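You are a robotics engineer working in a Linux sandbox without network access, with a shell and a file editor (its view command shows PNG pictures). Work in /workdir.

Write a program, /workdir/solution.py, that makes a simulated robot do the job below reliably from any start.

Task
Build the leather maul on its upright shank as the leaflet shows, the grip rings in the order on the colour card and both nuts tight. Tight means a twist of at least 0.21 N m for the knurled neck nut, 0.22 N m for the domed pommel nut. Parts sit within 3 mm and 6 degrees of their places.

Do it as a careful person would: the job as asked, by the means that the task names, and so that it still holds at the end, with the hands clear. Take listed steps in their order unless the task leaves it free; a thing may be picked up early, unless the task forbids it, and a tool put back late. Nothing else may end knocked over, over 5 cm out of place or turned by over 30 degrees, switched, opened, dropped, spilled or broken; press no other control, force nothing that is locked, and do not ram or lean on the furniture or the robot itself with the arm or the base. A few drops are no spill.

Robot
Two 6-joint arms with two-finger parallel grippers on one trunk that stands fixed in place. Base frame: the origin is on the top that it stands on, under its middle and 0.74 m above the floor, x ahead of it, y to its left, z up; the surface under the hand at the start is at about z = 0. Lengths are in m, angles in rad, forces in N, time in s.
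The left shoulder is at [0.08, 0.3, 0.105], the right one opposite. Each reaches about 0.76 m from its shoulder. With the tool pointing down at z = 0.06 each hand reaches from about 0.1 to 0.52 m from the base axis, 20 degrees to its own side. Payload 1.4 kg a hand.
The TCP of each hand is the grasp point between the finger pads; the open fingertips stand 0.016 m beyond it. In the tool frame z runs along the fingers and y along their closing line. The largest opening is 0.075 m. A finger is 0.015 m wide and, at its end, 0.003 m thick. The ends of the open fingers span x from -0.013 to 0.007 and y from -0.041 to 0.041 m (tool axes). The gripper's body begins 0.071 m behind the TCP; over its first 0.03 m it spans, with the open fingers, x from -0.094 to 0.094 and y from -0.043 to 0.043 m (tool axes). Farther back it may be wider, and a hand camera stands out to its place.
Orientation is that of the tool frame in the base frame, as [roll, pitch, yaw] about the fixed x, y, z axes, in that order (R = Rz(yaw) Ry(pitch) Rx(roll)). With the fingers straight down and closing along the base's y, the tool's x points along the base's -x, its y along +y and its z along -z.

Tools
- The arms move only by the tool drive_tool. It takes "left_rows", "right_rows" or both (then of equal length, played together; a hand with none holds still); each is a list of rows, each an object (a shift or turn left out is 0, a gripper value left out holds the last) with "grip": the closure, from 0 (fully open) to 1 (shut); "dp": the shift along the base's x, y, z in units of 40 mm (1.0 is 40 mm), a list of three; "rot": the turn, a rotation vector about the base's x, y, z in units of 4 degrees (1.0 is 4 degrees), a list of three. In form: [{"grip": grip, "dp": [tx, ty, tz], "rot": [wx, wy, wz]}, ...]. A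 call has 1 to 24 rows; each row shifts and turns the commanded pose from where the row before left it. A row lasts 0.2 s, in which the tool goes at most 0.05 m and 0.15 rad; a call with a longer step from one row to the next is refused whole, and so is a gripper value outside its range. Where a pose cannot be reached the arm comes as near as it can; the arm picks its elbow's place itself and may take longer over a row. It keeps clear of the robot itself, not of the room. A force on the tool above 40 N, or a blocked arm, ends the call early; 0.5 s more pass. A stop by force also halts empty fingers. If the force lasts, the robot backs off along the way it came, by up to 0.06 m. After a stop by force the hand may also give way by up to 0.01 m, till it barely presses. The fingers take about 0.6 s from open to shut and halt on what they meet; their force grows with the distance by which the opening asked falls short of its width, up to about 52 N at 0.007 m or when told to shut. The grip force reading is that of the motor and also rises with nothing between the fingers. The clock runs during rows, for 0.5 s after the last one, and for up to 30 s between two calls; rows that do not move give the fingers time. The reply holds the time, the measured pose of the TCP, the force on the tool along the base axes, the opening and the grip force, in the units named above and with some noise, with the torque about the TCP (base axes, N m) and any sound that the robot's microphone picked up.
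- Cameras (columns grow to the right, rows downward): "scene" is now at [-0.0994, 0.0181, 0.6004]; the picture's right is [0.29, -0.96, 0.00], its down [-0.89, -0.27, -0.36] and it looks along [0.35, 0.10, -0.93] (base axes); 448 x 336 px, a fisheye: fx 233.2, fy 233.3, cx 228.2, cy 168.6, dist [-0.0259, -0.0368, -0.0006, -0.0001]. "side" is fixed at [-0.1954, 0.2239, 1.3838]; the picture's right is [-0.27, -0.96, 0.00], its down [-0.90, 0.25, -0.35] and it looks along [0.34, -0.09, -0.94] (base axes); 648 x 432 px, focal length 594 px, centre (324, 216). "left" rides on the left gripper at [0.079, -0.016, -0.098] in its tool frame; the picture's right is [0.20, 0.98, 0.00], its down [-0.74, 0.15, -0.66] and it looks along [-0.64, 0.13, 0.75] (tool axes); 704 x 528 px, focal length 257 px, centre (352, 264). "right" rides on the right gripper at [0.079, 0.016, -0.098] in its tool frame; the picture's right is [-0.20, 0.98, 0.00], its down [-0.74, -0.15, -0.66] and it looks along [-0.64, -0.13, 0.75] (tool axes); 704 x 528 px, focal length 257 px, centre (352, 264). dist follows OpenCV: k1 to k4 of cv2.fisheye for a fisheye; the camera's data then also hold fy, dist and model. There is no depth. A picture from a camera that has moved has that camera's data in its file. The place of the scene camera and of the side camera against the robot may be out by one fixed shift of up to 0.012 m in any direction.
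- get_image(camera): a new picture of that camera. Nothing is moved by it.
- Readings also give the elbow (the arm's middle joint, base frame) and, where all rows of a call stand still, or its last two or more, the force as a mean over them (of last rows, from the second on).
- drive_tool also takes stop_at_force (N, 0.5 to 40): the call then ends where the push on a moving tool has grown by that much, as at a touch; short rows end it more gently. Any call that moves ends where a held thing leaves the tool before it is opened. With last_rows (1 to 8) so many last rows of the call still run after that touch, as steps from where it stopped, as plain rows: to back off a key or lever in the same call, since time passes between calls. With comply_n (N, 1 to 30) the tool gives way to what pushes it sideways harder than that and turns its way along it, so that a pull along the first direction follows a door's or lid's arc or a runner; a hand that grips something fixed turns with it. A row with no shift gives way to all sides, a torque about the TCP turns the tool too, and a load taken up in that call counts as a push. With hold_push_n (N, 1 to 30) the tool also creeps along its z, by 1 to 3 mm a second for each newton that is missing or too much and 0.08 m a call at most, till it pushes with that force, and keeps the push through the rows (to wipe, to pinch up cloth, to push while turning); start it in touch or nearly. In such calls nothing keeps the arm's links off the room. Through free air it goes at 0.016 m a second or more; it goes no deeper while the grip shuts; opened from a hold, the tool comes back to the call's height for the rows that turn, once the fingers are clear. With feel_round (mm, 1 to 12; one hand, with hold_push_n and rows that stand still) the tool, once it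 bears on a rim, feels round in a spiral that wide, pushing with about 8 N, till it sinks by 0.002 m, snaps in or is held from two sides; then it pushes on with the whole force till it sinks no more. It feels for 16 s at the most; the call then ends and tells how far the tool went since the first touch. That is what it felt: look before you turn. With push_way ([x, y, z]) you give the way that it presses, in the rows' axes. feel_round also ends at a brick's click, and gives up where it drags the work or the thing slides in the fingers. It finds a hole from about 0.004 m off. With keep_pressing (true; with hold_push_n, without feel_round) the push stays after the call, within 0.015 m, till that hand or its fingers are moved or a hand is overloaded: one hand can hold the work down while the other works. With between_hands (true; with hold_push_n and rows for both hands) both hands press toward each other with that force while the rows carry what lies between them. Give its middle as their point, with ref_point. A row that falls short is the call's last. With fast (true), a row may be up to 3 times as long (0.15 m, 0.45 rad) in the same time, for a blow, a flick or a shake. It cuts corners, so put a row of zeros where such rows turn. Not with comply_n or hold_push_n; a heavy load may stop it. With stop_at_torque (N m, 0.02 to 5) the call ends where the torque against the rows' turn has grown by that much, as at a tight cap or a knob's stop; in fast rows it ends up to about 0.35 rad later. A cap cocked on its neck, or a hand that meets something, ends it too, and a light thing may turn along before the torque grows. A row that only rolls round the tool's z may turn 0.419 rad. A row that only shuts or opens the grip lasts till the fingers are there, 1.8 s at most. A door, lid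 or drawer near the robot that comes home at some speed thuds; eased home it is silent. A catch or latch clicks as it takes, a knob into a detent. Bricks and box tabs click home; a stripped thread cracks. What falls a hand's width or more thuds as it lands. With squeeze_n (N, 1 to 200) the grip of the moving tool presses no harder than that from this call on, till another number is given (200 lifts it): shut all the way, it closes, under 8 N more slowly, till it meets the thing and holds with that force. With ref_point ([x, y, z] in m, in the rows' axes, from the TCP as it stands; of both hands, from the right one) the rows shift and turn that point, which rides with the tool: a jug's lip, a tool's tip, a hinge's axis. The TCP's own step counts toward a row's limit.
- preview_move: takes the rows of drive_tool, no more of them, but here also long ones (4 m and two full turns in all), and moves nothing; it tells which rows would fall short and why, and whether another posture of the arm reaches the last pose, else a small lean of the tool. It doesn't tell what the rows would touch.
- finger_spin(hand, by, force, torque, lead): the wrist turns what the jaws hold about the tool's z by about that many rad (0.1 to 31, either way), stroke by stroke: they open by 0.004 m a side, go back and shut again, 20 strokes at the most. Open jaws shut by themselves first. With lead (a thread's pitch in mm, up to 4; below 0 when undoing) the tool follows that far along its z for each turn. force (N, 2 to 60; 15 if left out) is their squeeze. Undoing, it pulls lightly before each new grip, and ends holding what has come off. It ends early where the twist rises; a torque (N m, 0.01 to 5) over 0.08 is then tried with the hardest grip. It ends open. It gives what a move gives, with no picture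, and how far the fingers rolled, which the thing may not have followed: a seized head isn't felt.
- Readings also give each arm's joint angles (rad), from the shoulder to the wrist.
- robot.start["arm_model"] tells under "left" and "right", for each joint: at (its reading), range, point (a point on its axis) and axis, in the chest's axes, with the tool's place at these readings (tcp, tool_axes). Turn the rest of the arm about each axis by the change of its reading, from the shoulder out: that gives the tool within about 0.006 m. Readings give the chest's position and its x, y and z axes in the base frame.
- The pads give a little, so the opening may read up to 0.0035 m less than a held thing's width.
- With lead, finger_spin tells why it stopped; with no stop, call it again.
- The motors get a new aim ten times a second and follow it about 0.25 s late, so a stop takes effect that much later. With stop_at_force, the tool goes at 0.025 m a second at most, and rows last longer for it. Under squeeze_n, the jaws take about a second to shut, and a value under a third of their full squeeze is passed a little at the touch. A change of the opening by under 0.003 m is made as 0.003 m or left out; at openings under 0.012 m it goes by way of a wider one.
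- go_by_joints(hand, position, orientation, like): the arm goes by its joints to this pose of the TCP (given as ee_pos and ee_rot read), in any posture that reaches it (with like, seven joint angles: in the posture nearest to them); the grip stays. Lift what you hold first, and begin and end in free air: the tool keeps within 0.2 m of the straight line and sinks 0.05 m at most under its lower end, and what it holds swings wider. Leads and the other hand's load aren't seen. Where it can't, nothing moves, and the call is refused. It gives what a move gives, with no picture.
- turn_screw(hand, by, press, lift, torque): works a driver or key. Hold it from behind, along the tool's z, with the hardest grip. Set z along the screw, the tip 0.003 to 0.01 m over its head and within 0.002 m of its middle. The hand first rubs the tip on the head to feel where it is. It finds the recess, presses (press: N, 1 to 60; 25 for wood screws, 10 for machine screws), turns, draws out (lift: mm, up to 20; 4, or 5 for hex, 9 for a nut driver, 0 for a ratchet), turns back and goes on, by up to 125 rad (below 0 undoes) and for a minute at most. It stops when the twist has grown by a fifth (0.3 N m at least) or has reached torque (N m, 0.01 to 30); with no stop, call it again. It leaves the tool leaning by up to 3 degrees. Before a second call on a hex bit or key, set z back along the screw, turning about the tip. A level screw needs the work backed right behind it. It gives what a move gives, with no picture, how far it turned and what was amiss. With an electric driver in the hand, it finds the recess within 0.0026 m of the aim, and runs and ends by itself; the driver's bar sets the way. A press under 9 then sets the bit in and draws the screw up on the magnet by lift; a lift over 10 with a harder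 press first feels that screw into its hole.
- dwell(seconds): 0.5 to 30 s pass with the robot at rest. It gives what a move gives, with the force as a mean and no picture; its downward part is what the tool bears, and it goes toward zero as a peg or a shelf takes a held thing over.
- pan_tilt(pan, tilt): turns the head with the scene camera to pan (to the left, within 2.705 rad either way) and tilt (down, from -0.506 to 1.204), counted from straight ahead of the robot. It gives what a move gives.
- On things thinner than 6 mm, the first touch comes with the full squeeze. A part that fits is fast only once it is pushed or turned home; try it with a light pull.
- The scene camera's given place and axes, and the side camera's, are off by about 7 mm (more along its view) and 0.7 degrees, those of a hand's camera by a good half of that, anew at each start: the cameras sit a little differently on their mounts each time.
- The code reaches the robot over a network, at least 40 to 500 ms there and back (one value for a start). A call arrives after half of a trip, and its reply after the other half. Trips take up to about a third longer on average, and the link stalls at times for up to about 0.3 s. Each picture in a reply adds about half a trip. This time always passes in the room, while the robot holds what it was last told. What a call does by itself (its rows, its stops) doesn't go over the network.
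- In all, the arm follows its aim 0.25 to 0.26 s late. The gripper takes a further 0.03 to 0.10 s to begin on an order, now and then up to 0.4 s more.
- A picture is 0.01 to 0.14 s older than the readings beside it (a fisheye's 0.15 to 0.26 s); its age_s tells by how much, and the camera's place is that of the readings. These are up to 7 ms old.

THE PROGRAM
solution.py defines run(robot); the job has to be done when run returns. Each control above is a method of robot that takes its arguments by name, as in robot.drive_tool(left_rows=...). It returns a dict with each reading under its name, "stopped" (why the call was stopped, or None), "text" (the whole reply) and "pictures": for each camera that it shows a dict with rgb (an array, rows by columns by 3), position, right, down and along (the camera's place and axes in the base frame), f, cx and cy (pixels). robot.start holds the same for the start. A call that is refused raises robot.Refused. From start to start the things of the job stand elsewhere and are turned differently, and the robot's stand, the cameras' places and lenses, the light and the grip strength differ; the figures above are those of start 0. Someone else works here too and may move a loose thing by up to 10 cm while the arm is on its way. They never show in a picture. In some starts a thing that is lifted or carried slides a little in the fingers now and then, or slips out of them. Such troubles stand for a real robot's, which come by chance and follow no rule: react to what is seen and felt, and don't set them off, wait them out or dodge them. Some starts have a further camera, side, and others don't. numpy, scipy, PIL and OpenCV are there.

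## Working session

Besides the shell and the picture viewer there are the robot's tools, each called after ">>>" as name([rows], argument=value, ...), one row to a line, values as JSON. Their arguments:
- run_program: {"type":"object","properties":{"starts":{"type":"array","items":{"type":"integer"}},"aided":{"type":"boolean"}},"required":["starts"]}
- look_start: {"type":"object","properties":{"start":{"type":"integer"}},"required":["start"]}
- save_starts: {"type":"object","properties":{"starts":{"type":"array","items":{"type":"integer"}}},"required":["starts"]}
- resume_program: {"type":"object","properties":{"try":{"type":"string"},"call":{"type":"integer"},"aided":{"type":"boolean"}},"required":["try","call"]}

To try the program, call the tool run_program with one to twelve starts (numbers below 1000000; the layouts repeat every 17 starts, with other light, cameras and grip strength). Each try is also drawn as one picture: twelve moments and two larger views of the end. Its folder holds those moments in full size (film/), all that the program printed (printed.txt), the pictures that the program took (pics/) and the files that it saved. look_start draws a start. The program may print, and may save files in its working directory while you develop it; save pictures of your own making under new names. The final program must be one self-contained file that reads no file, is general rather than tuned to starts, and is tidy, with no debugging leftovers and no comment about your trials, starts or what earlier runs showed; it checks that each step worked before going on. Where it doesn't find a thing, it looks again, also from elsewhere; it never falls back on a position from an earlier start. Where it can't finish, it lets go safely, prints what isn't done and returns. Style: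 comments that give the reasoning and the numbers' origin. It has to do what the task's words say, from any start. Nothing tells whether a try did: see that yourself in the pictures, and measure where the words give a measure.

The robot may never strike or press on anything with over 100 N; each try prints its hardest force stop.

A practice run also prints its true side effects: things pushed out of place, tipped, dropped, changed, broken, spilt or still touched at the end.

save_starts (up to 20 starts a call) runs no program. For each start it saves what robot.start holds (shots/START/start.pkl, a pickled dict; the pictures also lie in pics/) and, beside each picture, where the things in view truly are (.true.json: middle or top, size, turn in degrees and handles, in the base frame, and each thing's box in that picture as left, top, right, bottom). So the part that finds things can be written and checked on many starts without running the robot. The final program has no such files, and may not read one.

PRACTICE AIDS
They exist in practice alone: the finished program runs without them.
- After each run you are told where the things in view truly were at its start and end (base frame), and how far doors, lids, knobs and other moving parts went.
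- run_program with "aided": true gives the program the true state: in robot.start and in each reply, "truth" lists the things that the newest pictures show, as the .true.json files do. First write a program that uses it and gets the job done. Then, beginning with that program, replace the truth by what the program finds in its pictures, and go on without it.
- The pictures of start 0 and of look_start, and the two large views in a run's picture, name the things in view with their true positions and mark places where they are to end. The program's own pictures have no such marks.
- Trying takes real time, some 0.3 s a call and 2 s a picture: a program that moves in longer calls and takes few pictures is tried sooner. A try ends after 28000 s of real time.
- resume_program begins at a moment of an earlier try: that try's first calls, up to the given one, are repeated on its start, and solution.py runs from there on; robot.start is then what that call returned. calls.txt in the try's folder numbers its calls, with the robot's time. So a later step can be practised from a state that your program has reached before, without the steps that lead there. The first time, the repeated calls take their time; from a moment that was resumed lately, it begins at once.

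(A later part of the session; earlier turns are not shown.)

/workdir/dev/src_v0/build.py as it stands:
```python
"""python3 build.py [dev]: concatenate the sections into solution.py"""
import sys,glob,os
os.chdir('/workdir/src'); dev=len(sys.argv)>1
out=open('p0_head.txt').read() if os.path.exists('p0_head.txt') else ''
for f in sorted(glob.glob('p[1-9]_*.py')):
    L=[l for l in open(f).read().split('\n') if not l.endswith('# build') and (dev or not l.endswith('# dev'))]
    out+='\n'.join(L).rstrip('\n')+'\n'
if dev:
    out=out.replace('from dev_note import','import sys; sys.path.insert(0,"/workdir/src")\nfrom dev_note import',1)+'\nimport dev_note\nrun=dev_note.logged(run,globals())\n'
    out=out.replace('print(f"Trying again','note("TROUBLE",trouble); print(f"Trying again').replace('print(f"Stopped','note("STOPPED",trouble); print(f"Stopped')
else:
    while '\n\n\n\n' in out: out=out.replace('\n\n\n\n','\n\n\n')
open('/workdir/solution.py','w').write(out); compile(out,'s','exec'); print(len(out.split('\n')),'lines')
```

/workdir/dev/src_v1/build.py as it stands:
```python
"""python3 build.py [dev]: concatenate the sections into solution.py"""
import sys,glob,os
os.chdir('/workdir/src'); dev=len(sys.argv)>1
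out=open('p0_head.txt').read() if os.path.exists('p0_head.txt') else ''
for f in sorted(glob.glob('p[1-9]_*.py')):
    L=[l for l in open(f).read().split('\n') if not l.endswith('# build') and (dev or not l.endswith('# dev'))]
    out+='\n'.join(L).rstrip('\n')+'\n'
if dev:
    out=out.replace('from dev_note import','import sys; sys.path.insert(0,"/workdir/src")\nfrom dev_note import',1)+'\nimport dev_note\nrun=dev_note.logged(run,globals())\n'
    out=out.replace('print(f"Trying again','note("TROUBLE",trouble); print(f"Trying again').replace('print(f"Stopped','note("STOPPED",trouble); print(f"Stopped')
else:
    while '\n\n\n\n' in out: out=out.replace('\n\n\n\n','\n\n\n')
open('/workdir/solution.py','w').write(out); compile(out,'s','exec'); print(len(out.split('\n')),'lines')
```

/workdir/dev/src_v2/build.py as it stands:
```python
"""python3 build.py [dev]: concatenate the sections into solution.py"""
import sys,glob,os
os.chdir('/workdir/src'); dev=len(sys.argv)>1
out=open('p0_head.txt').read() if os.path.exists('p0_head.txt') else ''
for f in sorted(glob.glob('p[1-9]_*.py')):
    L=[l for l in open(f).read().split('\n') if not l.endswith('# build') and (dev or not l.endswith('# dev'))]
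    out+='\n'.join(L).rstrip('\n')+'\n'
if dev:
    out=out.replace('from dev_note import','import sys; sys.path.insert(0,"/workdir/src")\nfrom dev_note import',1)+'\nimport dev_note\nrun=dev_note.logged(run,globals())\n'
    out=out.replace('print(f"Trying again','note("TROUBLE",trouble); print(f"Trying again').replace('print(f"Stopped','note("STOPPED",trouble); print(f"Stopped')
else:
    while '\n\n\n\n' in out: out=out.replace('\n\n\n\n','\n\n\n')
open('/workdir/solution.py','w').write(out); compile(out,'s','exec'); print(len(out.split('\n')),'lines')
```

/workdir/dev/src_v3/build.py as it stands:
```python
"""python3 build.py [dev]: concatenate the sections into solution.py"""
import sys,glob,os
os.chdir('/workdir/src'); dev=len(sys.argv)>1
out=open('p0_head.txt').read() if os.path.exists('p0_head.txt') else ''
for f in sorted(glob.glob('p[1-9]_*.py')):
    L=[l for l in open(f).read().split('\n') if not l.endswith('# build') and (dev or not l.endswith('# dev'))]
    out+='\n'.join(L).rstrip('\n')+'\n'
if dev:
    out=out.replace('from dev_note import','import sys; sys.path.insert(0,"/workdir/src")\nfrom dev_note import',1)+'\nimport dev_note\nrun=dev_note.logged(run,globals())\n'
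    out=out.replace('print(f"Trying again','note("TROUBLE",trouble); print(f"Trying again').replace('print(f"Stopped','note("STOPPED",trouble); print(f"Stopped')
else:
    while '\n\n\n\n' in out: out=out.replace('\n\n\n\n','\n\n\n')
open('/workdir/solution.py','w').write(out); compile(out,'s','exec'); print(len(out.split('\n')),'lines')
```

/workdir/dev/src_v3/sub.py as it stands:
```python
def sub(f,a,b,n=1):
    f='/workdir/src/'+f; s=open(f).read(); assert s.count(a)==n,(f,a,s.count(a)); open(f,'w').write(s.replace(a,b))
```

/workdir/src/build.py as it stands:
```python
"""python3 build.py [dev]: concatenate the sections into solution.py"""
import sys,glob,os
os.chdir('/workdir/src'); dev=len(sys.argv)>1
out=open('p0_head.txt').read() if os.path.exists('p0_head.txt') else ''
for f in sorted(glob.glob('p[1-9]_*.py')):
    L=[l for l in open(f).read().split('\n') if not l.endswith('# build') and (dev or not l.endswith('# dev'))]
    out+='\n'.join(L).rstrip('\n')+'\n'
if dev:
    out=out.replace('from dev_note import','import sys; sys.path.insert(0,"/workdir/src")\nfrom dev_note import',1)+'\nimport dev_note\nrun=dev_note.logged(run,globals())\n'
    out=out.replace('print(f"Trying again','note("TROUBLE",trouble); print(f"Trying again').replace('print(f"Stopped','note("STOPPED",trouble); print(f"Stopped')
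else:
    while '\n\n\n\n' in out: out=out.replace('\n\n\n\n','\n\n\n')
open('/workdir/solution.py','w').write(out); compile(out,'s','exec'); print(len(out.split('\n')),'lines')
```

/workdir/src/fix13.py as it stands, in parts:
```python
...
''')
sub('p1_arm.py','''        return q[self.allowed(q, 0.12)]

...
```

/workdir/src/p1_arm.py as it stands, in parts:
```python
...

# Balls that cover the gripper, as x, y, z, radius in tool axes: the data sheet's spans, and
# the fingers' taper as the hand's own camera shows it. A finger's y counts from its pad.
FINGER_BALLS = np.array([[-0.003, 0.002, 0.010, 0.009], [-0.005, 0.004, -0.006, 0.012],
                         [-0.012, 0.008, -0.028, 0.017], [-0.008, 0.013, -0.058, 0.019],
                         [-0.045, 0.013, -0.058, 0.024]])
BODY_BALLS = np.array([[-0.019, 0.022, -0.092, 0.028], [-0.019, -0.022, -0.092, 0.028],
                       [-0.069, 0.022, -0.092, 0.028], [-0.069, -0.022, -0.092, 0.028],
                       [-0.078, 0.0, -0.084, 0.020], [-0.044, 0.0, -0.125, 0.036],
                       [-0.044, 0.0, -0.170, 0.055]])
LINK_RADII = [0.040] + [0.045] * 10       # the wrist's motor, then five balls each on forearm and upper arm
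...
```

```bash
cd /workdir/src; export OMP_NUM_THREADS=1; cat t27.py; python3 - <<'E'
from sub import sub
sub('p1_arm.py','''[-0.045, 0.013, -0.058, 0.024]])''','''[-0.045, 0.013, -0.058, 0.024], [-0.081, 0.016, -0.061, 0.014]])''')
sub('p1_arm.py','''                       [-0.078, 0.0, -0.084, 0.020], [-0.044, 0.0, -0.125, 0.036],
                       [-0.044, 0.0, -0.170, 0.055]])''','''                       [-0.078, 0.0, -0.084, 0.020], [-0.078, 0.0, -0.102, 0.019],
                       [-0.044, 0.0, -0.125, 0.036], [-0.044, 0.0, -0.170, 0.055]])''')
sub('p1_arm.py','''the data sheet's spans, and
# the fingers' taper as the hand's own camera shows it. A finger's y counts from its pad.''','''the data sheet's spans, and
# the rest as the two hands' cameras show it. A finger's y counts from its pad.''')
E
```

```text
# offline planner test on all layouts, from the truth
import sys,glob,pickle,json,time
from p7_job import *
import dev_note; dev_note.QUIET[0]=True
SH={'maul head':HEAD,'wide brass washer':WIDE_WASHER,'leather grip ring':RING,'small brass washer':SMALL_WASHER,'knurled neck nut':NECK_NUT,'domed pommel nut':POMMEL}
sys.path.insert(0,'/workdir/dev'); import stats
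class Rb: pass
for n in (map(int,sys.argv[1:]) if len(sys.argv)>1 else range(17)):
    r=Rb(); r.start=pickle.load(open(f'/workdir/shots/{n}/start.pkl','rb')); b=Builder(r); room=b.room; room.doubt=0; T=stats.truth(n); T=list(T.values()) if isinstance(T,dict) else T
    for t in T:
        xy=np.array(t['centre'][:2])
        if t['name'] in SH: room.add(Thing(xy,SH[t['name']],.001))
        elif 'shank' in t['name']: room.plate=Box(xy,0,PLATE)
        elif 'card' in t['name']: room.card=Sign(xy,(t['yaw']+90)*DEG,CARD_SIZE)
        elif 'leaflet' in t['name']: room.leaflet=Sign(xy,(t['yaw']+90)*DEG,LEAFLET_SIZE)
    if not room.plate:
        v=View(r.start['pictures']['scene']); p,s=best_pose([v],plate_template(PLATE,.008),grid(np.arange(.2,.45,.008),np.arange(-.3,.31,.008),np.arange(-90,90,15)*DEG)); room.plate=Box(p[:2],p[2],PLATE)
    out=[]; t0=time.time()
    for t in sorted(room.things,key=lambda t:ORDER.index(t.shape)):
        room.built=SEATS[ORDER.index(t.shape)]
        m,arm,pitch,a,c=b.direct_plan(t,t.xy); s=f'{t.shape.name[0]}{arm.hand[0].upper()}{m:.1f}'
        if m<.15:
            rp=b.relay_plan(t,max(2*m,.1)); s+=('>'+rp[0].hand[0].upper()+f'{b.at_table(rp[0],t.xy,t,[rp[1][1]])[1][0]:.1f}') if rp else f'>NONE{t.xy}'
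        if m<.15 and rp:
            arm,(a,pitch),(xy,c,_)=rp; s+=str(t.xy.round(3)); sh=t.shape; R=aim(a,pitch); p=at_height(t.xy,sh.hold)-R@FINGERTIPS; arm.load=Load(sh,(at_height(t.xy,sh.middle)-p)@R,R.T,None); arm.gap=2*sh.radius; arm.q=arm.solve(p+.032*UP,R)[0]
            keep=room.things; room.things=[x for x in keep if x is not t]; goal=at_height(xy,LIFT+sh.middle)-aim(c,pitch)@arm.load.centre
            legs=b.low_way(arm,goal,c,pitch,None); s+=f'[p{pitch/DEG:.0f} {xy.round(2)} y{a/DEG:.0f}>{c/DEG:.0f} m{b.direct_plan(t,xy)[0]:.1f} {legs and [len(l) for l in legs]}]'; room.things=keep; arm.load=None
        elif m>=.15:
            sh=t.shape; R=aim(a,pitch); p=at_height(t.xy,sh.hold)-R@FINGERTIPS; arm.load=Load(sh,(at_height(t.xy,sh.middle)-p)@R,R.T,None); arm.gap=2*sh.radius; arm.q=arm.solve(p+.032*UP,R)[0]
            keep=room.things; room.things=[x for x in keep if x is not t]; c+=FIRST_TURN/2*(sh is POMMEL); goal=at_height(room.plate.xy,TIP+HOVER+sh.middle)-aim(c,pitch)@arm.load.centre
            t1=time.time(); legs=b.low_way(arm,goal,c,pitch,room.plate); s+=('/%d'%(100*norm(arm.tool(legs[1][-1])[0][:2]-goal[:2])) if legs else '/NO')+('!' if time.time()-t1>.5 else ''); room.things=keep; arm.load=None
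        room.things=[x for x in room.things if x is not t]
        out.append(s) if m<.6 or 'NO' in s else 0
    room.things=[]
    for i in(2,13):
        room.built=SEATS[i+1]; arm,p,y=b.swing_plan(ORDER[i],SEATS[i]+ORDER[i].middle+NUTS[ORDER[i]][2]); out.append(f'|{arm.hand[0]}{p/DEG:.0f}/{(y[0]-y[1])/DEG:.0f}')
    print(n,room.plate.xy,len(out)-2,' '.join(out),f'{time.time()-t0:.0f}s',flush=True)
```

```bash
cd /workdir/src; export OMP_NUM_THREADS=1; sed -i "s/View(r.start\['pictures'\]\['scene'\])/View(r.start['pictures']['scene'],None,[])/" t27.py; (timeout 550 python3 t27.py 0 1 2 3 4 5 6 7 8 > /tmp/a.txt 2>&1 &) ; timeout 550 python3 t27.py 9 10 11 12 13 14 15 16 > /tmp/b.txt 2>&1; sleep 20; cat /tmp/a.txt /tmp/b.txt | cut -c1-420
```

```text
0 [0.28 0.07] 2 rL0.3/8 sL-1.2>R0.6[ 0.14 -0.28][p-35 [ 0.22 -0.28] y-19>-70 m0.8 [10, 1, 1]] |l55/110 |l55/110 1s
1 [0.28 0.03] 0 |l55/110 |l55/110 1s
2 [0.34 0.  ] 2 rR-0.9>L0.7[0.13 0.24][p-28 [0.16 0.2 ] y-4>18 m0.8 [5, 1, 1]] rR-0.4>R0.3[ 0.4  -0.04][p10 [ 0.32 -0.12] y-4>28 m0.9 [8, 1, 1]] |l55/110 |l55/110 1s
3 [0.35 0.01] 0 |l55/110 |l55/110 1s
4 [0.33 0.21] 1 pL0.5/8 |l55/110 |l55/100 1s
5 [0.34 0.01] 1 nL0.1>R0.9[ 0.41 -0.05][p10 [ 0.42 -0.1 ] y8>57 m0.9 [9, 1, 1]] |l55/110 |l55/110 1s
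6 [0.33 0.  ] 0 |l55/110 |l55/110 1s
7 [0.34 0.01] 0 |l55/110 |l55/110 1s
8 [ 0.33 -0.19] 1 pR0.5/9 |r55/110 |r55/105 1s
9 [0.34 0.02] 2 rL0.3/NO! rR-0.2>L0.6[0.41 0.02][p10 [0.42 0.12] y17>-48 m0.8 None] |l55/110 |l55/110 2s
10 [0.3  0.06] 1 rR0.1>L0.9[0.14 0.2 ][p-20 [0.16 0.2 ] y-24>-17 m0.7 [2, 1, 1]] |l55/110 |l55/110 1s
11 [0.34 0.01] 2 nR-0.9>R0.9[ 0.16 -0.26][p-20 [ 0.2  -0.24] y-20>23 m0.8 [8, 1, 1]] pL0.0>L0.5[0.42 0.04][p10 [0.42 0.14] y-22>-24 m0.8 [5, 1, 1]] |l55/110 |l55/110 1s
12 [0.34 0.01] 3 rR-1.6>R0.6[ 0.14 -0.32][p-35 [ 0.22 -0.34] y-52>-91 m0.8 [8, 1, 1]] rR0.4/8 rL0.5/11 |l55/110 |l55/110 1s
13 [ 0.33 -0.19] 3 rR0.5/8 rR0.5/10 pR0.5/10 |r55/110 |r55/105 1s
14 [0.33 0.21] 1 pL0.5/12 |l55/110 |l55/100 1s
15 [0.32 0.  ] 0 |l55/110 |l55/110 1s
16 [ 0.28 -0.14] 3 rR-0.5>R0.9[ 0.15 -0.37][p-20 [ 0.22 -0.34] y-65>-49 m0.6 [5, 1, 1]] sL-0.2>R0.9[ 0.15 -0.22][p-20 [ 0.16 -0.18] y-8>78 m0.7 None] pR0.4/10 |r55/70 |r55/100 2s
```

```bash
cd /workdir/src; ls flip stop_after inject force_resume 2>&1 | cut -c1-60; python3 build.py dev
```

```text
ls: cannot access 'flip': No such file or directory
ls: cannot access 'stop_after': No such file or directory
ls: cannot access 'inject': No such file or directory
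ls: cannot access 'force_resume': No such file or directory
2339 lines
```

>>> run_program(starts=[231,232,233,234,235,236,237,238,239,240,241,242], aided=true)

```text
start 231: the program ran to its end; ended at 2139 s after 1272 calls; force stops 0; side effects: none; picture: runs/055_start231/film.png
truly, at the start (base frame, m): maul head middle [0.387, 0.275, 0.03], turned -87.0 degrees; wide brass washer middle [0.27, 0.169, 0.004], turned -90.0 degrees; leather grip ring middle [0.23, -0.092, 0.005], turned -176.0 degrees; leather grip ring middle [0.233, 0.089, 0.005], turned -10.0 degrees; leather grip ring middle [0.256, -0.031, 0.005], turned -129.0 degrees; leather grip ring middle [0.306, 0.363, 0.005], turned -43.0 degrees; leather grip ring middle [0.174, 0.084, 0.005], turned -129.0 degrees; leather grip ring middle [0.434, 0.086, 0.005], turned -39.0 degrees; leather grip ring middle [0.51, 0.27, 0.005], turned -70.0 degrees; leather grip ring middle [0.497, 0.117, 0.005], turned 120.0 degrees; leather grip ring middle [0.135, 0.205, 0.005], turned 90.0 degrees; small brass washer middle [0.403, -0.052, 0.004], turned -39.0 degrees; knurled neck nut middle [0.414, 0.145, 0.007], turned 173.0 degrees; domed pommel nut middle [0.132, -0.071, 0.011], turned -152.0 degrees; leaflet middle [0.573, -0.231, 0.133], turned -89.0 degrees; colour card middle [0.62, 0.218, 0.068], turned -103.0 degrees
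truly, at the end (base frame, m): maul head middle [0.33, 0.061, 0.05], turned -125.0 degrees; wide brass washer middle [0.33, 0.061, 0.084], turned -72.0 degrees; leather grip ring middle [0.33, 0.06, 0.107], turned -150.0 degrees; leather grip ring middle [0.33, 0.06, 0.177], turned 17.0 degrees; leather grip ring middle [0.33, 0.06, 0.167], turned -128.0 degrees; leather grip ring middle [0.33, 0.061, 0.137], turned -99.0 degrees; leather grip ring middle [0.33, 0.06, 0.147], turned -140.0 degrees; leather grip ring middle [0.33, 0.06, 0.157], turned 4.0 degrees; leather grip ring middle [0.33, 0.061, 0.127], turned -108.0 degrees; leather grip ring middle [0.33, 0.06, 0.117], turned 102.0 degrees; leather grip ring middle [0.33, 0.06, 0.187], turned 94.0 degrees; small brass washer middle [0.33, 0.06, 0.195], turned -76.0 degrees; knurled neck nut middle [0.33, 0.06, 0.095], turned 121.0 degrees; domed pommel nut middle [0.33, 0.06, 0.21], turned -145.0 degrees; maul shank middle [0.33, 0.06, 0.11], turned -91.0 degrees; leaflet middle [0.573, -0.231, 0.133], turned -89.0 degrees
Trying again: the fingers do not get down beside the ring.
Trying again: the fingers do not get down beside the ring.
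Trying again: the ring does not go on the shank.
Trying again: the fingers do not get down beside the ring.
Trying again: the ring does not go on the shank.
Trying again: the ring does not go on the shank.
Trying again: the small washer does not go on the shank.
end [2139.4, 1272] 154 1232

start 232: the program ran to its end; ended at 1545 s after 906 calls; force stops 0; side effects: none; picture: runs/055_start232/film.png
truly, at the start (base frame, m): maul head middle [0.24, 0.085, 0.03], turned -54.0 degrees; wide brass washer middle [0.423, 0.137, 0.004], turned -96.0 degrees; leather grip ring middle [0.206, -0.326, 0.005], turned -14.0 degrees; leather grip ring middle [0.502, 0.216, 0.005], turned -112.0 degrees; leather grip ring middle [0.273, -0.178, 0.005], turned 121.0 degrees; leather grip ring middle [0.351, 0.281, 0.005], turned -110.0 degrees; leather grip ring middle [0.344, 0.349, 0.005], turned 68.0 degrees; leather grip ring middle [0.431, -0.168, 0.005], turned 67.0 degrees; leather grip ring middle [0.357, -0.163, 0.005], turned -98.0 degrees; leather grip ring middle [0.312, -0.241, 0.005], turned 131.0 degrees; leather grip ring middle [0.398, 0.204, 0.005], turned -157.0 degrees; small brass washer middle [0.398, -0.081, 0.004], turned 158.0 degrees; knurled neck nut middle [0.158, -0.26, 0.007], turned -112.0 degrees; domed pommel nut middle [0.423, 0.035, 0.011], turned -88.0 degrees; leaflet middle [0.594, -0.218, 0.133], turned -91.0 degrees; colour card middle [0.626, 0.14, 0.068], turned -98.0 degrees
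truly, at the end (base frame, m): maul head middle [0.33, 0.01, 0.05], turned -74.0 degrees; wide brass washer middle [0.33, 0.01, 0.084], turned -132.0 degrees; leather grip ring middle [0.33, 0.01, 0.157], turned -32.0 degrees; leather grip ring middle [0.33, 0.01, 0.117], turned -149.0 degrees; leather grip ring middle [0.33, 0.01, 0.167], turned 140.0 degrees; leather grip ring middle [0.331, 0.01, 0.137], turned -161.0 degrees; leather grip ring middle [0.33, 0.01, 0.147], turned 10.0 degrees; leather grip ring middle [0.33, 0.01, 0.107], turned 99.0 degrees; leather grip ring middle [0.33, 0.01, 0.127], turned -89.0 degrees; leather grip ring middle [0.33, 0.01, 0.177], turned 168.0 degrees; leather grip ring middle [0.33, 0.01, 0.187], turned 170.0 degrees; small brass washer middle [0.33, 0.01, 0.195], turned 130.0 degrees; knurled neck nut middle [0.33, 0.01, 0.095], turned 10.0 degrees; domed pommel nut middle [0.33, 0.01, 0.21], turned -41.0 degrees; maul shank middle [0.33, 0.01, 0.11], turned -91.0 degrees
Trying again: the right arm was stopped (stopped in row 8 (right hand): the held thing left the tool; the commanded pose is now the measured one).
end [1545.1, 906] 98 920

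start 233: the program ran to its end; ended at 1908 s after 1155 calls; force stops 0; side effects: none; picture: runs/055_start233/film.png
truly, at the start (base frame, m): maul head middle [0.377, 0.168, 0.03], turned 76.0 degrees; wide brass washer middle [0.263, 0.327, 0.004], turned -28.0 degrees; leather grip ring middle [0.138, -0.323, 0.005], turned 166.0 degrees; leather grip ring middle [0.258, 0.092, 0.005], turned -47.0 degrees; leather grip ring middle [0.15, -0.083, 0.005], turned -26.0 degrees; leather grip ring middle [0.348, -0.114, 0.005], turned -39.0 degrees; leather grip ring middle [0.465, 0.166, 0.005], turned -109.0 degrees; leather grip ring middle [0.533, 0.093, 0.005], turned -179.0 degrees; leather grip ring middle [0.14, 0.195, 0.005], turned -62.0 degrees; leather grip ring middle [0.384, -0.206, 0.005], turned 47.0 degrees; leather grip ring middle [0.425, 0.072, 0.005], turned 155.0 degrees; small brass washer middle [0.281, -0.128, 0.004], turned 41.0 degrees; knurled neck nut middle [0.208, 0.15, 0.007], turned -16.0 degrees; domed pommel nut middle [0.181, 0.069, 0.011], turned -71.0 degrees; leaflet middle [0.578, -0.242, 0.133], turned -88.0 degrees; colour card middle [0.612, 0.227, 0.068], turned -87.0 degrees
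truly, at the end (base frame, m): maul head middle [0.33, 0.01, 0.05], turned 39.0 degrees; wide brass washer middle [0.33, 0.011, 0.084], turned -142.0 degrees; leather grip ring middle [0.33, 0.01, 0.157], turned 25.0 degrees; leather grip ring middle [0.33, 0.01, 0.177], turned -49.0 degrees; leather grip ring middle [0.33, 0.01, 0.127], turned 60.0 degrees; leather grip ring middle [0.33, 0.01, 0.107], turned -3.0 degrees; leather grip ring middle [0.33, 0.01, 0.147], turned -139.0 degrees; leather grip ring middle [0.33, 0.01, 0.137], turned 157.0 degrees; leather grip ring middle [0.33, 0.01, 0.167], turned -146.0 degrees; leather grip ring middle [0.33, 0.01, 0.117], turned 80.0 degrees; leather grip ring middle [0.33, 0.01, 0.187], turned 139.0 degrees; small brass washer middle [0.33, 0.01, 0.195], turned 55.0 degrees; knurled neck nut middle [0.33, 0.01, 0.095], turned -44.0 degrees; domed pommel nut middle [0.33, 0.01, 0.21], turned -43.0 degrees; leaflet middle [0.578, -0.242, 0.133], turned -88.0 degrees; maul shank middle [0.33, 0.01, 0.11], turned -91.0 degrees
Trying again: the fingers do not get down beside the neck nut.
Trying again: the fingers do not get down beside the ring.
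Trying again: the ring does not go on the shank.
Trying again: the ring does not go on the shank.
Trying again: the fingers do not get down beside the ring.
Trying again: the fingers do not get down beside the pommel nut.
Trying again: the fingers do not get down beside the pommel nut.
Trying again: the fingers do not get down beside the pommel nut.
Trying again: the fingers do not get down beside the pommel nut.
Trying again: the pommel nut is no longer where it was.
end [1907.8, 1155] 131 1090

start 234: the program ran to its end; ended at 1502 s after 854 calls; force stops 0; side effects: none; picture: runs/055_start234/film.png
truly, at the start (base frame, m): maul head middle [0.162, 0.131, 0.03], turned 25.0 degrees; wide brass washer middle [0.464, -0.106, 0.004], turned 34.0 degrees; leather grip ring middle [0.139, -0.161, 0.005], turned -13.0 degrees; leather grip ring middle [0.235, -0.15, 0.005], turned -99.0 degrees; leather grip ring middle [0.402, -0.566, 0.005], turned -133.0 degrees; leather grip ring middle [0.176, -0.218, 0.005], turned -178.0 degrees; leather grip ring middle [0.409, 0.17, 0.005], turned -16.0 degrees; leather grip ring middle [0.352, -0.083, 0.005], turned -70.0 degrees; leather grip ring middle [0.197, 0.023, 0.005], turned -164.0 degrees; leather grip ring middle [0.442, -0.195, 0.005], turned -32.0 degrees; leather grip ring middle [0.369, -0.333, 0.005], turned -118.0 degrees; small brass washer middle [0.333, -0.501, 0.004], turned 174.0 degrees; knurled neck nut middle [0.225, -0.559, 0.007], turned 157.0 degrees; domed pommel nut middle [0.297, -0.337, 0.011], turned -22.0 degrees; maul shank middle [0.33, -0.19, 0.11], turned -90.0 degrees; leaflet middle [0.555, -0.499, 0.133], turned -95.0 degrees
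truly, at the end (base frame, m): maul head middle [0.331, -0.19, 0.05], turned -42.0 degrees; wide brass washer middle [0.33, -0.19, 0.084], turned 5.0 degrees; leather grip ring middle [0.33, -0.19, 0.137], turned -140.0 degrees; leather grip ring middle [0.33, -0.19, 0.117], turned -85.0 degrees; leather grip ring middle [0.33, -0.191, 0.167], turned -74.0 degrees; leather grip ring middle [0.33, -0.191, 0.157], turned -111.0 degrees; leather grip ring middle [0.33, -0.191, 0.147], turned -50.0 degrees; leather grip ring middle [0.33, -0.19, 0.107], turned -16.0 degrees; leather grip ring middle [0.331, -0.19, 0.127], turned 147.0 degrees; leather grip ring middle [0.33, -0.19, 0.177], turned -77.0 degrees; leather grip ring middle [0.33, -0.191, 0.187], turned -93.0 degrees; small brass washer middle [0.33, -0.191, 0.195], turned -131.0 degrees; knurled neck nut middle [0.33, -0.19, 0.095], turned -143.0 degrees; domed pommel nut middle [0.33, -0.19, 0.21], turned -1.0 degrees; maul shank middle [0.33, -0.19, 0.11], turned -91.0 degrees; leaflet middle [0.555, -0.499, 0.133], turned -95.0 degrees
end [1501.9, 854] 94 926

start 235: the program ran to its end; ended at 1584 s after 859 calls; force stops 0; side effects: none; picture: runs/055_start235/film.png
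truly, at the start (base frame, m): maul head middle [0.334, 0.575, 0.03], turned -81.0 degrees; wide brass washer middle [0.137, 0.498, 0.004], turned -81.0 degrees; leather grip ring middle [0.275, 0.111, 0.005], turned 138.0 degrees; leather grip ring middle [0.194, 0.195, 0.005], turned 104.0 degrees; leather grip ring middle [0.234, 0.021, 0.005], turned -177.0 degrees; leather grip ring middle [0.426, 0.491, 0.005], turned 120.0 degrees; leather grip ring middle [0.285, 0.319, 0.005], turned -43.0 degrees; leather grip ring middle [0.435, 0.334, 0.005], turned 91.0 degrees; leather grip ring middle [0.413, 0.122, 0.005], turned -151.0 degrees; leather grip ring middle [0.265, -0.039, 0.005], turned -40.0 degrees; leather grip ring middle [0.513, 0.249, 0.005], turned -86.0 degrees; small brass washer middle [0.371, -0.005, 0.004], turned 151.0 degrees; knurled neck nut middle [0.145, 0.046, 0.007], turned -118.0 degrees; domed pommel nut middle [0.35, 0.06, 0.011], turned 166.0 degrees; maul shank middle [0.33, 0.21, 0.11], turned -90.0 degrees; colour card middle [0.622, 0.416, 0.068], turned -102.0 degrees
truly, at the end (base frame, m): maul head middle [0.331, 0.21, 0.05], turned -140.0 degrees; wide brass washer middle [0.33, 0.21, 0.084], turned 174.0 degrees; leather grip ring middle [0.33, 0.21, 0.157], turned 97.0 degrees; leather grip ring middle [0.33, 0.21, 0.177], turned 79.0 degrees; leather grip ring middle [0.33, 0.209, 0.127], turned -142.0 degrees; leather grip ring middle [0.33, 0.21, 0.107], turned 72.0 degrees; leather grip ring middle [0.33, 0.21, 0.147], turned -34.0 degrees; leather grip ring middle [0.33, 0.21, 0.137], turned 64.0 degrees; leather grip ring middle [0.33, 0.21, 0.167], turned -174.0 degrees; leather grip ring middle [0.33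, 0.21, 0.117], turned -2.0 degrees; leather grip ring middle [0.33, 0.209, 0.187], turned -95.0 degrees; small brass washer middle [0.33, 0.209, 0.195], turned -170.0 degrees; knurled neck nut middle [0.33, 0.21, 0.095], turned -96.0 degrees; domed pommel nut middle [0.33, 0.21, 0.21], turned 159.0 degrees; maul shank middle [0.33, 0.21, 0.11], turned -91.0 degrees
Trying again: the fingers did not close on the small washer.
end [1583.4, 859] 89 958

start 236: the program ran to its end; ended at 1411 s after 898 calls; force stops 0; side effects: none; picture: runs/055_start236/film.png
truly, at the start (base frame, m): maul head middle [0.231, 0.21, 0.03], turned 108.0 degrees; wide brass washer middle [0.464, 0.119, 0.004], turned -30.0 degrees; leather grip ring middle [0.167, -0.007, 0.005], turned 128.0 degrees; leather grip ring middle [0.44, -0.037, 0.005], turned 5.0 degrees; leather grip ring middle [0.246, -0.262, 0.005], turned -122.0 degrees; leather grip ring middle [0.387, 0.157, 0.005], turned -128.0 degrees; leather grip ring middle [0.373, 0.313, 0.005], turned 167.0 degrees; leather grip ring middle [0.224, -0.093, 0.005], turned -162.0 degrees; leather grip ring middle [0.219, 0.095, 0.005], turned -29.0 degrees; leather grip ring middle [0.302, -0.102, 0.005], turned 98.0 degrees; leather grip ring middle [0.39, -0.125, 0.005], turned -160.0 degrees; small brass washer middle [0.356, -0.225, 0.004], turned -47.0 degrees; knurled neck nut middle [0.311, -0.165, 0.007], turned -178.0 degrees; domed pommel nut middle [0.251, -0.182, 0.011], turned -158.0 degrees; colour card middle [0.579, 0.253, 0.068], turned -85.0 degrees; leaflet middle [0.599, -0.24, 0.133], turned -90.0 degrees
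truly, at the end (base frame, m): maul head middle [0.33, 0.01, 0.05], turned 77.0 degrees; wide brass washer middle [0.33, 0.011, 0.084], turned 179.0 degrees; leather grip ring middle [0.33, 0.01, 0.137], turned 149.0 degrees; leather grip ring middle [0.33, 0.01, 0.177], turned 25.0 degrees; leather grip ring middle [0.33, 0.01, 0.167], turned -101.0 degrees; leather grip ring middle [0.33, 0.01, 0.157], turned -152.0 degrees; leather grip ring middle [0.33, 0.01, 0.147], turned 116.0 degrees; leather grip ring middle [0.33, 0.01, 0.107], turned -144.0 degrees; leather grip ring middle [0.33, 0.01, 0.127], turned -13.0 degrees; leather grip ring middle [0.33, 0.01, 0.117], turned 108.0 degrees; leather grip ring middle [0.33, 0.01, 0.187], turned -180.0 degrees; small brass washer middle [0.33, 0.01, 0.195], turned -16.0 degrees; knurled neck nut middle [0.33, 0.01, 0.095], turned 175.0 degrees; domed pommel nut middle [0.33, 0.01, 0.21], turned -166.0 degrees; maul shank middle [0.33, 0.01, 0.11], turned -91.0 degrees
end [1411.1, 898] 103 971

start 237: the program ran to its end; ended at 1539 s after 949 calls; force stops 0; side effects: none; picture: runs/055_start237/film.png
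truly, at the start (base frame, m): maul head middle [0.142, 0.083, 0.03], turned 40.0 degrees; wide brass washer middle [0.389, 0.019, 0.004], turned -51.0 degrees; leather grip ring middle [0.409, -0.365, 0.005], turned 28.0 degrees; leather grip ring middle [0.313, 0.195, 0.005], turned -167.0 degrees; leather grip ring middle [0.293, -0.433, 0.005], turned 78.0 degrees; leather grip ring middle [0.234, 0.093, 0.005], turned -127.0 degrees; leather grip ring middle [0.304, -0.004, 0.005], turned -169.0 degrees; leather grip ring middle [0.154, -0.37, 0.005], turned 29.0 degrees; leather grip ring middle [0.407, 0.117, 0.005], turned -51.0 degrees; leather grip ring middle [0.248, -0.047, 0.005], turned -175.0 degrees; leather grip ring middle [0.441, -0.075, 0.005], turned -21.0 degrees; small brass washer middle [0.15, -0.222, 0.004], turned 87.0 degrees; knurled neck nut middle [0.25, -0.332, 0.007], turned -109.0 degrees; domed pommel nut middle [0.27, -0.505, 0.011], turned 19.0 degrees; leaflet middle [0.549, -0.39, 0.133], turned -90.0 degrees; maul shank middle [0.28, -0.14, 0.11], turned -90.0 degrees
truly, at the end (base frame, m): maul head middle [0.28, -0.141, 0.05], turned -16.0 degrees; wide brass washer middle [0.28, -0.141, 0.084], turned -32.0 degrees; leather grip ring middle [0.279, -0.14, 0.137], turned 65.0 degrees; leather grip ring middle [0.28, -0.14, 0.117], turned 151.0 degrees; leather grip ring middle [0.28, -0.14, 0.167], turned 139.0 degrees; leather grip ring middle [0.28, -0.14, 0.107], turned -135.0 degrees; leather grip ring middle [0.28, -0.14, 0.147], turned 177.0 degrees; leather grip ring middle [0.28, -0.14, 0.157], turned -175.0 degrees; leather grip ring middle [0.28, -0.14, 0.127], turned -88.0 degrees; leather grip ring middle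 [0.28, -0.14, 0.177], turned -171.0 degrees; leather grip ring middle [0.28, -0.14, 0.187], turned -41.0 degrees; small brass washer middle [0.28, -0.14, 0.195], turned -120.0 degrees; knurled neck nut middle [0.28, -0.14, 0.095], turned -51.0 degrees; domed pommel nut middle [0.28, -0.14, 0.21], turned 72.0 degrees; maul shank middle [0.28, -0.14, 0.11], turned -91.0 degrees; leaflet middle [0.549, -0.39, 0.133], turned -90.0 degrees
end [1539.1, 949] 108 961

start 238: the program ran to its end; ended at 2502 s after 1353 calls; force stops 1, the hardest at 41 N; side effects: none; picture: runs/055_start238/film.png
truly, at the start (base frame, m): maul head middle [0.38, 0.026, 0.03], turned 109.0 degrees; wide brass washer middle [0.238, 0.388, 0.004], turned 100.0 degrees; leather grip ring middle [0.274, -0.277, 0.005], turned 88.0 degrees; leather grip ring middle [0.303, 0.229, 0.005], turned -41.0 degrees; leather grip ring middle [0.251, -0.084, 0.005], turned 87.0 degrees; leather grip ring middle [0.48, 0.016, 0.005], turned 152.0 degrees; leather grip ring middle [0.252, 0.16, 0.005], turned 106.0 degrees; leather grip ring middle [0.024, -0.145, 0.005], turned 115.0 degrees; leather grip ring middle [0.133, 0.181, 0.005], turned 146.0 degrees; leather grip ring middle [0.248, -0.142, 0.005], turned -154.0 degrees; leather grip ring middle [0.375, 0.152, 0.005], turned -72.0 degrees; small brass washer middle [0.141, -0.277, 0.004], turned -141.0 degrees; knurled neck nut middle [0.275, -0.212, 0.007], turned -41.0 degrees; domed pommel nut middle [0.154, 0.087, 0.011], turned 161.0 degrees; colour card middle [0.473, 0.358, 0.068], turned -107.0 degrees; leaflet middle [0.521, -0.262, 0.133], turned -91.0 degrees
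truly, at the end (base frame, m): maul head middle [0.28, 0.06, 0.05], turned 106.0 degrees; wide brass washer middle [0.28, 0.06, 0.084], turned -7.0 degrees; leather grip ring middle [0.28, 0.06, 0.137], turned 108.0 degrees; leather grip ring middle [0.28, 0.06, 0.117], turned -75.0 degrees; leather grip ring middle [0.28, 0.06, 0.127], turned 100.0 degrees; leather grip ring middle [0.28, 0.06, 0.107], turned 172.0 degrees; leather grip ring middle [0.28, 0.06, 0.147], turned 119.0 degrees; leather grip ring middle [0.28, 0.06, 0.157], turned 86.0 degrees; leather grip ring middle [0.28, 0.06, 0.167], turned -122.0 degrees; leather grip ring middle [0.28, 0.06, 0.177], turned -155.0 degrees; leather grip ring middle [0.28, 0.06, 0.187], turned -99.0 degrees; small brass washer middle [0.28, 0.06, 0.195], turned 70.0 degrees; knurled neck nut middle [0.28, 0.06, 0.095], turned -42.0 degrees; domed pommel nut middle [0.28, 0.06, 0.21], turned -163.0 degrees; colour card middle [0.473, 0.358, 0.068], turned -107.0 degrees; leaflet middle [0.521, -0.262, 0.133], turned -91.0 degrees
Trying again: the fingers do not get down beside the neck nut.
Trying again: the fingers do not get down beside the ring.
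Trying again: the fingers do not get down beside the ring.
Trying again: the fingers do not get down beside the ring.
Trying again: the fingers do not get down beside the ring.
Trying again: the fingers do not get down beside the ring.
Trying again: the fingers do not get down beside the ring.
Trying again: the fingers do not get down beside the ring.
Trying again: the fingers do not get down beside the ring.
Trying again: the fingers do not get down beside the ring.
Trying again: the fingers do not get down beside the ring.
Trying again: the fingers do not get down beside the ring.
Trying again: the fingers do not get down beside the ring.
Trying again: the fingers do not get down beside the ring.
Trying again: the ring is no longer where it was.
Trying again: the ring does not go on the shank.
Trying again: the fingers do not get down beside the small washer.
Trying again: the right arm was stopped (stopped in row 9 (right hand): the force on the tool passed its limit at 41 N (the readings are from after the stop); the commanded pose is now the measured one).
Trying again: the fingers do not get down beside the small washer.
Trying again: the small washer does not go on the shank.
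Trying again: the pommel nut does not go on the shank.
end [2502.3, 1353] 159 1311

start 239: the program ran to its end; ended at 1512 s after 911 calls; force stops 0; side effects: none; picture: runs/055_start239/film.png
truly, at the start (base frame, m): maul head middle [0.104, -0.107, 0.03], turned -146.0 degrees; wide brass washer middle [0.224, -0.103, 0.004], turned 180.0 degrees; leather grip ring middle [0.361, -0.323, 0.005], turned 68.0 degrees; leather grip ring middle [0.391, 0.062, 0.005], turned 27.0 degrees; leather grip ring middle [0.326, -0.191, 0.005], turned -138.0 degrees; leather grip ring middle [0.235, 0.266, 0.005], turned -165.0 degrees; leather grip ring middle [0.195, 0.028, 0.005], turned 8.0 degrees; leather grip ring middle [0.335, -0.254, 0.005], turned -127.0 degrees; leather grip ring middle [0.222, 0.201, 0.005], turned 150.0 degrees; leather grip ring middle [0.352, -0.089, 0.005], turned -88.0 degrees; leather grip ring middle [0.358, 0.133, 0.005], turned 156.0 degrees; small brass washer middle [0.368, -0.034, 0.004], turned 54.0 degrees; knurled neck nut middle [0.253, -0.369, 0.007], turned 105.0 degrees; domed pommel nut middle [0.291, -0.115, 0.011], turned -105.0 degrees; colour card middle [0.416, 0.291, 0.068], turned -53.0 degrees; leaflet middle [0.536, -0.234, 0.133], turned -91.0 degrees
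truly, at the end (base frame, m): maul head middle [0.28, 0.009, 0.05], turned -88.0 degrees; wide brass washer middle [0.279, 0.01, 0.084], turned -154.0 degrees; leather grip ring middle [0.28, 0.01, 0.107], turned 128.0 degrees; leather grip ring middle [0.28, 0.01, 0.117], turned 8.0 degrees; leather grip ring middle [0.28, 0.01, 0.127], turned -132.0 degrees; leather grip ring middle [0.28, 0.01, 0.157], turned -160.0 degrees; leather grip ring middle [0.28, 0.01, 0.147], turned -18.0 degrees; leather grip ring middle [0.281, 0.01, 0.137], turned -82.0 degrees; leather grip ring middle [0.28, 0.011, 0.167], turned 130.0 degrees; leather grip ring middle [0.28, 0.011, 0.177], turned -100.0 degrees; leather grip ring middle [0.28, 0.011, 0.187], turned 129.0 degrees; small brass washer middle [0.28, 0.01, 0.195], turned -19.0 degrees; knurled neck nut middle [0.28, 0.01, 0.095], turned -172.0 degrees; domed pommel nut middle [0.28, 0.01, 0.21], turned -116.0 degrees; colour card middle [0.416, 0.291, 0.068], turned -53.0 degrees; leaflet middle [0.536, -0.234, 0.133], turned -91.0 degrees
end [1511.6, 911] 99 931

start 240: the program ran to its end; ended at 1495 s after 921 calls; force stops 0; side effects: none; picture: runs/055_start240/film.png
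truly, at the start (base frame, m): maul head middle [0.239, 0.142, 0.03], turned 40.0 degrees; wide brass washer middle [0.166, 0.026, 0.004], turned -8.0 degrees; leather grip ring middle [0.232, -0.024, 0.005], turned 77.0 degrees; leather grip ring middle [0.133, 0.24, 0.005], turned 98.0 degrees; leather grip ring middle [0.191, -0.181, 0.005], turned 82.0 degrees; leather grip ring middle [0.331, 0.36, 0.005], turned 130.0 degrees; leather grip ring middle [0.249, 0.231, 0.005], turned 44.0 degrees; leather grip ring middle [0.306, -0.204, 0.005], turned -89.0 degrees; leather grip ring middle [0.34, -0.13, 0.005], turned -31.0 degrees; leather grip ring middle [0.401, -0.038, 0.005], turned 154.0 degrees; leather grip ring middle [0.472, 0.051, 0.005], turned 124.0 degrees; small brass washer middle [0.395, -0.321, 0.004], turned 101.0 degrees; knurled neck nut middle [0.137, -0.085, 0.007], turned -55.0 degrees; domed pommel nut middle [0.417, -0.109, 0.011], turned -25.0 degrees; colour card middle [0.539, 0.269, 0.068], turned -107.0 degrees; leaflet middle [0.586, -0.221, 0.133], turned -90.0 degrees
truly, at the end (base frame, m): maul head middle [0.33, 0.011, 0.05], turned 48.0 degrees; wide brass washer middle [0.33, 0.011, 0.084], turned 18.0 degrees; leather grip ring middle [0.33, 0.01, 0.137], turned 65.0 degrees; leather grip ring middle [0.33, 0.011, 0.177], turned 34.0 degrees; leather grip ring middle [0.33, 0.011, 0.167], turned 149.0 degrees; leather grip ring middle [0.33, 0.011, 0.157], turned 66.0 degrees; leather grip ring middle [0.33, 0.01, 0.147], turned 21.0 degrees; leather grip ring middle [0.331, 0.01, 0.107], turned -74.0 degrees; leather grip ring middle [0.33, 0.011, 0.127], turned -22.0 degrees; leather grip ring middle [0.33,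 0.01, 0.117], turned 107.0 degrees; leather grip ring middle [0.33, 0.01, 0.187], turned 105.0 degrees; small brass washer middle [0.33, 0.01, 0.195], turned 153.0 degrees; knurled neck nut middle [0.33, 0.01, 0.095], turned -42.0 degrees; domed pommel nut middle [0.33, 0.01, 0.21], turned -33.0 degrees; colour card middle [0.539, 0.269, 0.068], turned -107.0 degrees; maul shank middle [0.33, 0.01, 0.11], turned -91.0 degrees
Trying again: the fingers did not close on the wide washer.
end [1494.5, 921] 95 967

start 241: the program ran to its end; ended at 1601 s after 876 calls; force stops 0; side effects: none; picture: runs/055_start241/film.png
truly, at the start (base frame, m): maul head middle [0.437, 0.109, 0.03], turned -86.0 degrees; wide brass washer middle [0.434, 0.273, 0.004], turned 121.0 degrees; leather grip ring middle [0.345, -0.192, 0.005], turned -80.0 degrees; leather grip ring middle [0.219, 0.285, 0.005], turned -69.0 degrees; leather grip ring middle [0.336, -0.126, 0.005], turned -22.0 degrees; leather grip ring middle [0.229, -0.048, 0.005], turned -139.0 degrees; leather grip ring middle [0.331, 0.337, 0.005], turned 38.0 degrees; leather grip ring middle [0.101, -0.133, 0.005], turned -145.0 degrees; leather grip ring middle [0.496, 0.04, 0.005], turned 71.0 degrees; leather grip ring middle [0.418, -0.286, 0.005], turned -34.0 degrees; leather grip ring middle [0.196, 0.063, 0.005], turned 82.0 degrees; small brass washer middle [0.241, 0.007, 0.004], turned 3.0 degrees; knurled neck nut middle [0.164, -0.143, 0.007], turned -163.0 degrees; domed pommel nut middle [0.439, -0.199, 0.011], turned 19.0 degrees; leaflet middle [0.599, -0.24, 0.133], turned -90.0 degrees; colour card middle [0.603, 0.175, 0.068], turned -85.0 degrees
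truly, at the end (base frame, m): maul head middle [0.33, 0.011, 0.05], turned -110.0 degrees; wide brass washer middle [0.33, 0.011, 0.084], turned -172.0 degrees; leather grip ring middle [0.33, 0.011, 0.137], turned -69.0 degrees; leather grip ring middle [0.33, 0.011, 0.177], turned -169.0 degrees; leather grip ring middle [0.329, 0.01, 0.127], turned -14.0 degrees; leather grip ring middle [0.33, 0.011, 0.107], turned -122.0 degrees; leather grip ring middle [0.33, 0.011, 0.147], turned -19.0 degrees; leather grip ring middle [0.33, 0.011, 0.157], turned -89.0 degrees; leather grip ring middle [0.33, 0.011, 0.167], turned 52.0 degrees; leather grip ring middle [0.331, 0.01, 0.117], turned 13.0 degrees; leather grip ring middle [0.33, 0.011, 0.187], turned 87.0 degrees; small brass washer middle [0.33, 0.01, 0.195], turned -30.0 degrees; knurled neck nut middle [0.33, 0.01, 0.095], turned -105.0 degrees; domed pommel nut middle [0.33, 0.01, 0.21], turned 25.0 degrees; maul shank middle [0.33, 0.01, 0.11], turned -91.0 degrees
Trying again: the fingers did not close on the head.
end [1601.3, 876] 93 948

start 242: the program ran to its end; ended at 1704 s after 851 calls; force stops 0; side effects: none; picture: runs/055_start242/film.png
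truly, at the start (base frame, m): maul head middle [0.201, 0.102, 0.03], turned -121.0 degrees; wide brass washer middle [0.267, 0.332, 0.004], turned -169.0 degrees; leather grip ring middle [0.37, 0.066, 0.005], turned 16.0 degrees; leather grip ring middle [0.266, 0.397, 0.005], turned -3.0 degrees; leather grip ring middle [0.443, -0.019, 0.005], turned -35.0 degrees; leather grip ring middle [0.381, 0.327, 0.005], turned 155.0 degrees; leather grip ring middle [0.421, 0.477, 0.005], turned 155.0 degrees; leather grip ring middle [0.216, -0.026, 0.005], turned -69.0 degrees; leather grip ring middle [0.452, 0.143, 0.005], turned -148.0 degrees; leather grip ring middle [0.313, -0.002, 0.005], turned 76.0 degrees; leather grip ring middle [0.255, 0.475, 0.005], turned -47.0 degrees; small brass washer middle [0.438, -0.076, 0.004], turned -174.0 degrees; knurled neck nut middle [0.285, 0.088, 0.007], turned 94.0 degrees; domed pommel nut middle [0.144, -0.049, 0.011], turned -96.0 degrees; maul shank middle [0.33, 0.21, 0.11], turned -90.0 degrees; colour card middle [0.606, 0.422, 0.068], turned -92.0 degrees
truly, at the end (base frame, m): maul head middle [0.33, 0.21, 0.05], turned -48.0 degrees; wide brass washer middle [0.33, 0.211, 0.084], turned 103.0 degrees; leather grip ring middle [0.33, 0.21, 0.157], turned 33.0 degrees; leather grip ring middle [0.33, 0.211, 0.177], turned -71.0 degrees; leather grip ring middle [0.33, 0.211, 0.127], turned -1.0 degrees; leather grip ring middle [0.329, 0.21, 0.107], turned 136.0 degrees; leather grip ring middle [0.33, 0.21, 0.147], turned 103.0 degrees; leather grip ring middle [0.33, 0.21, 0.137], turned -25.0 degrees; leather grip ring middle [0.33, 0.211, 0.167], turned -176.0 degrees; leather grip ring middle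 [0.33, 0.21, 0.117], turned 113.0 degrees; leather grip ring middle [0.33, 0.211, 0.187], turned -112.0 degrees; small brass washer middle [0.33, 0.211, 0.195], turned -152.0 degrees; knurled neck nut middle [0.33, 0.21, 0.095], turned 107.0 degrees; domed pommel nut middle [0.33, 0.21, 0.21], turned -60.0 degrees; maul shank middle [0.33, 0.21, 0.11], turned -91.0 degrees
end [1703.5, 851] 88 1007
```

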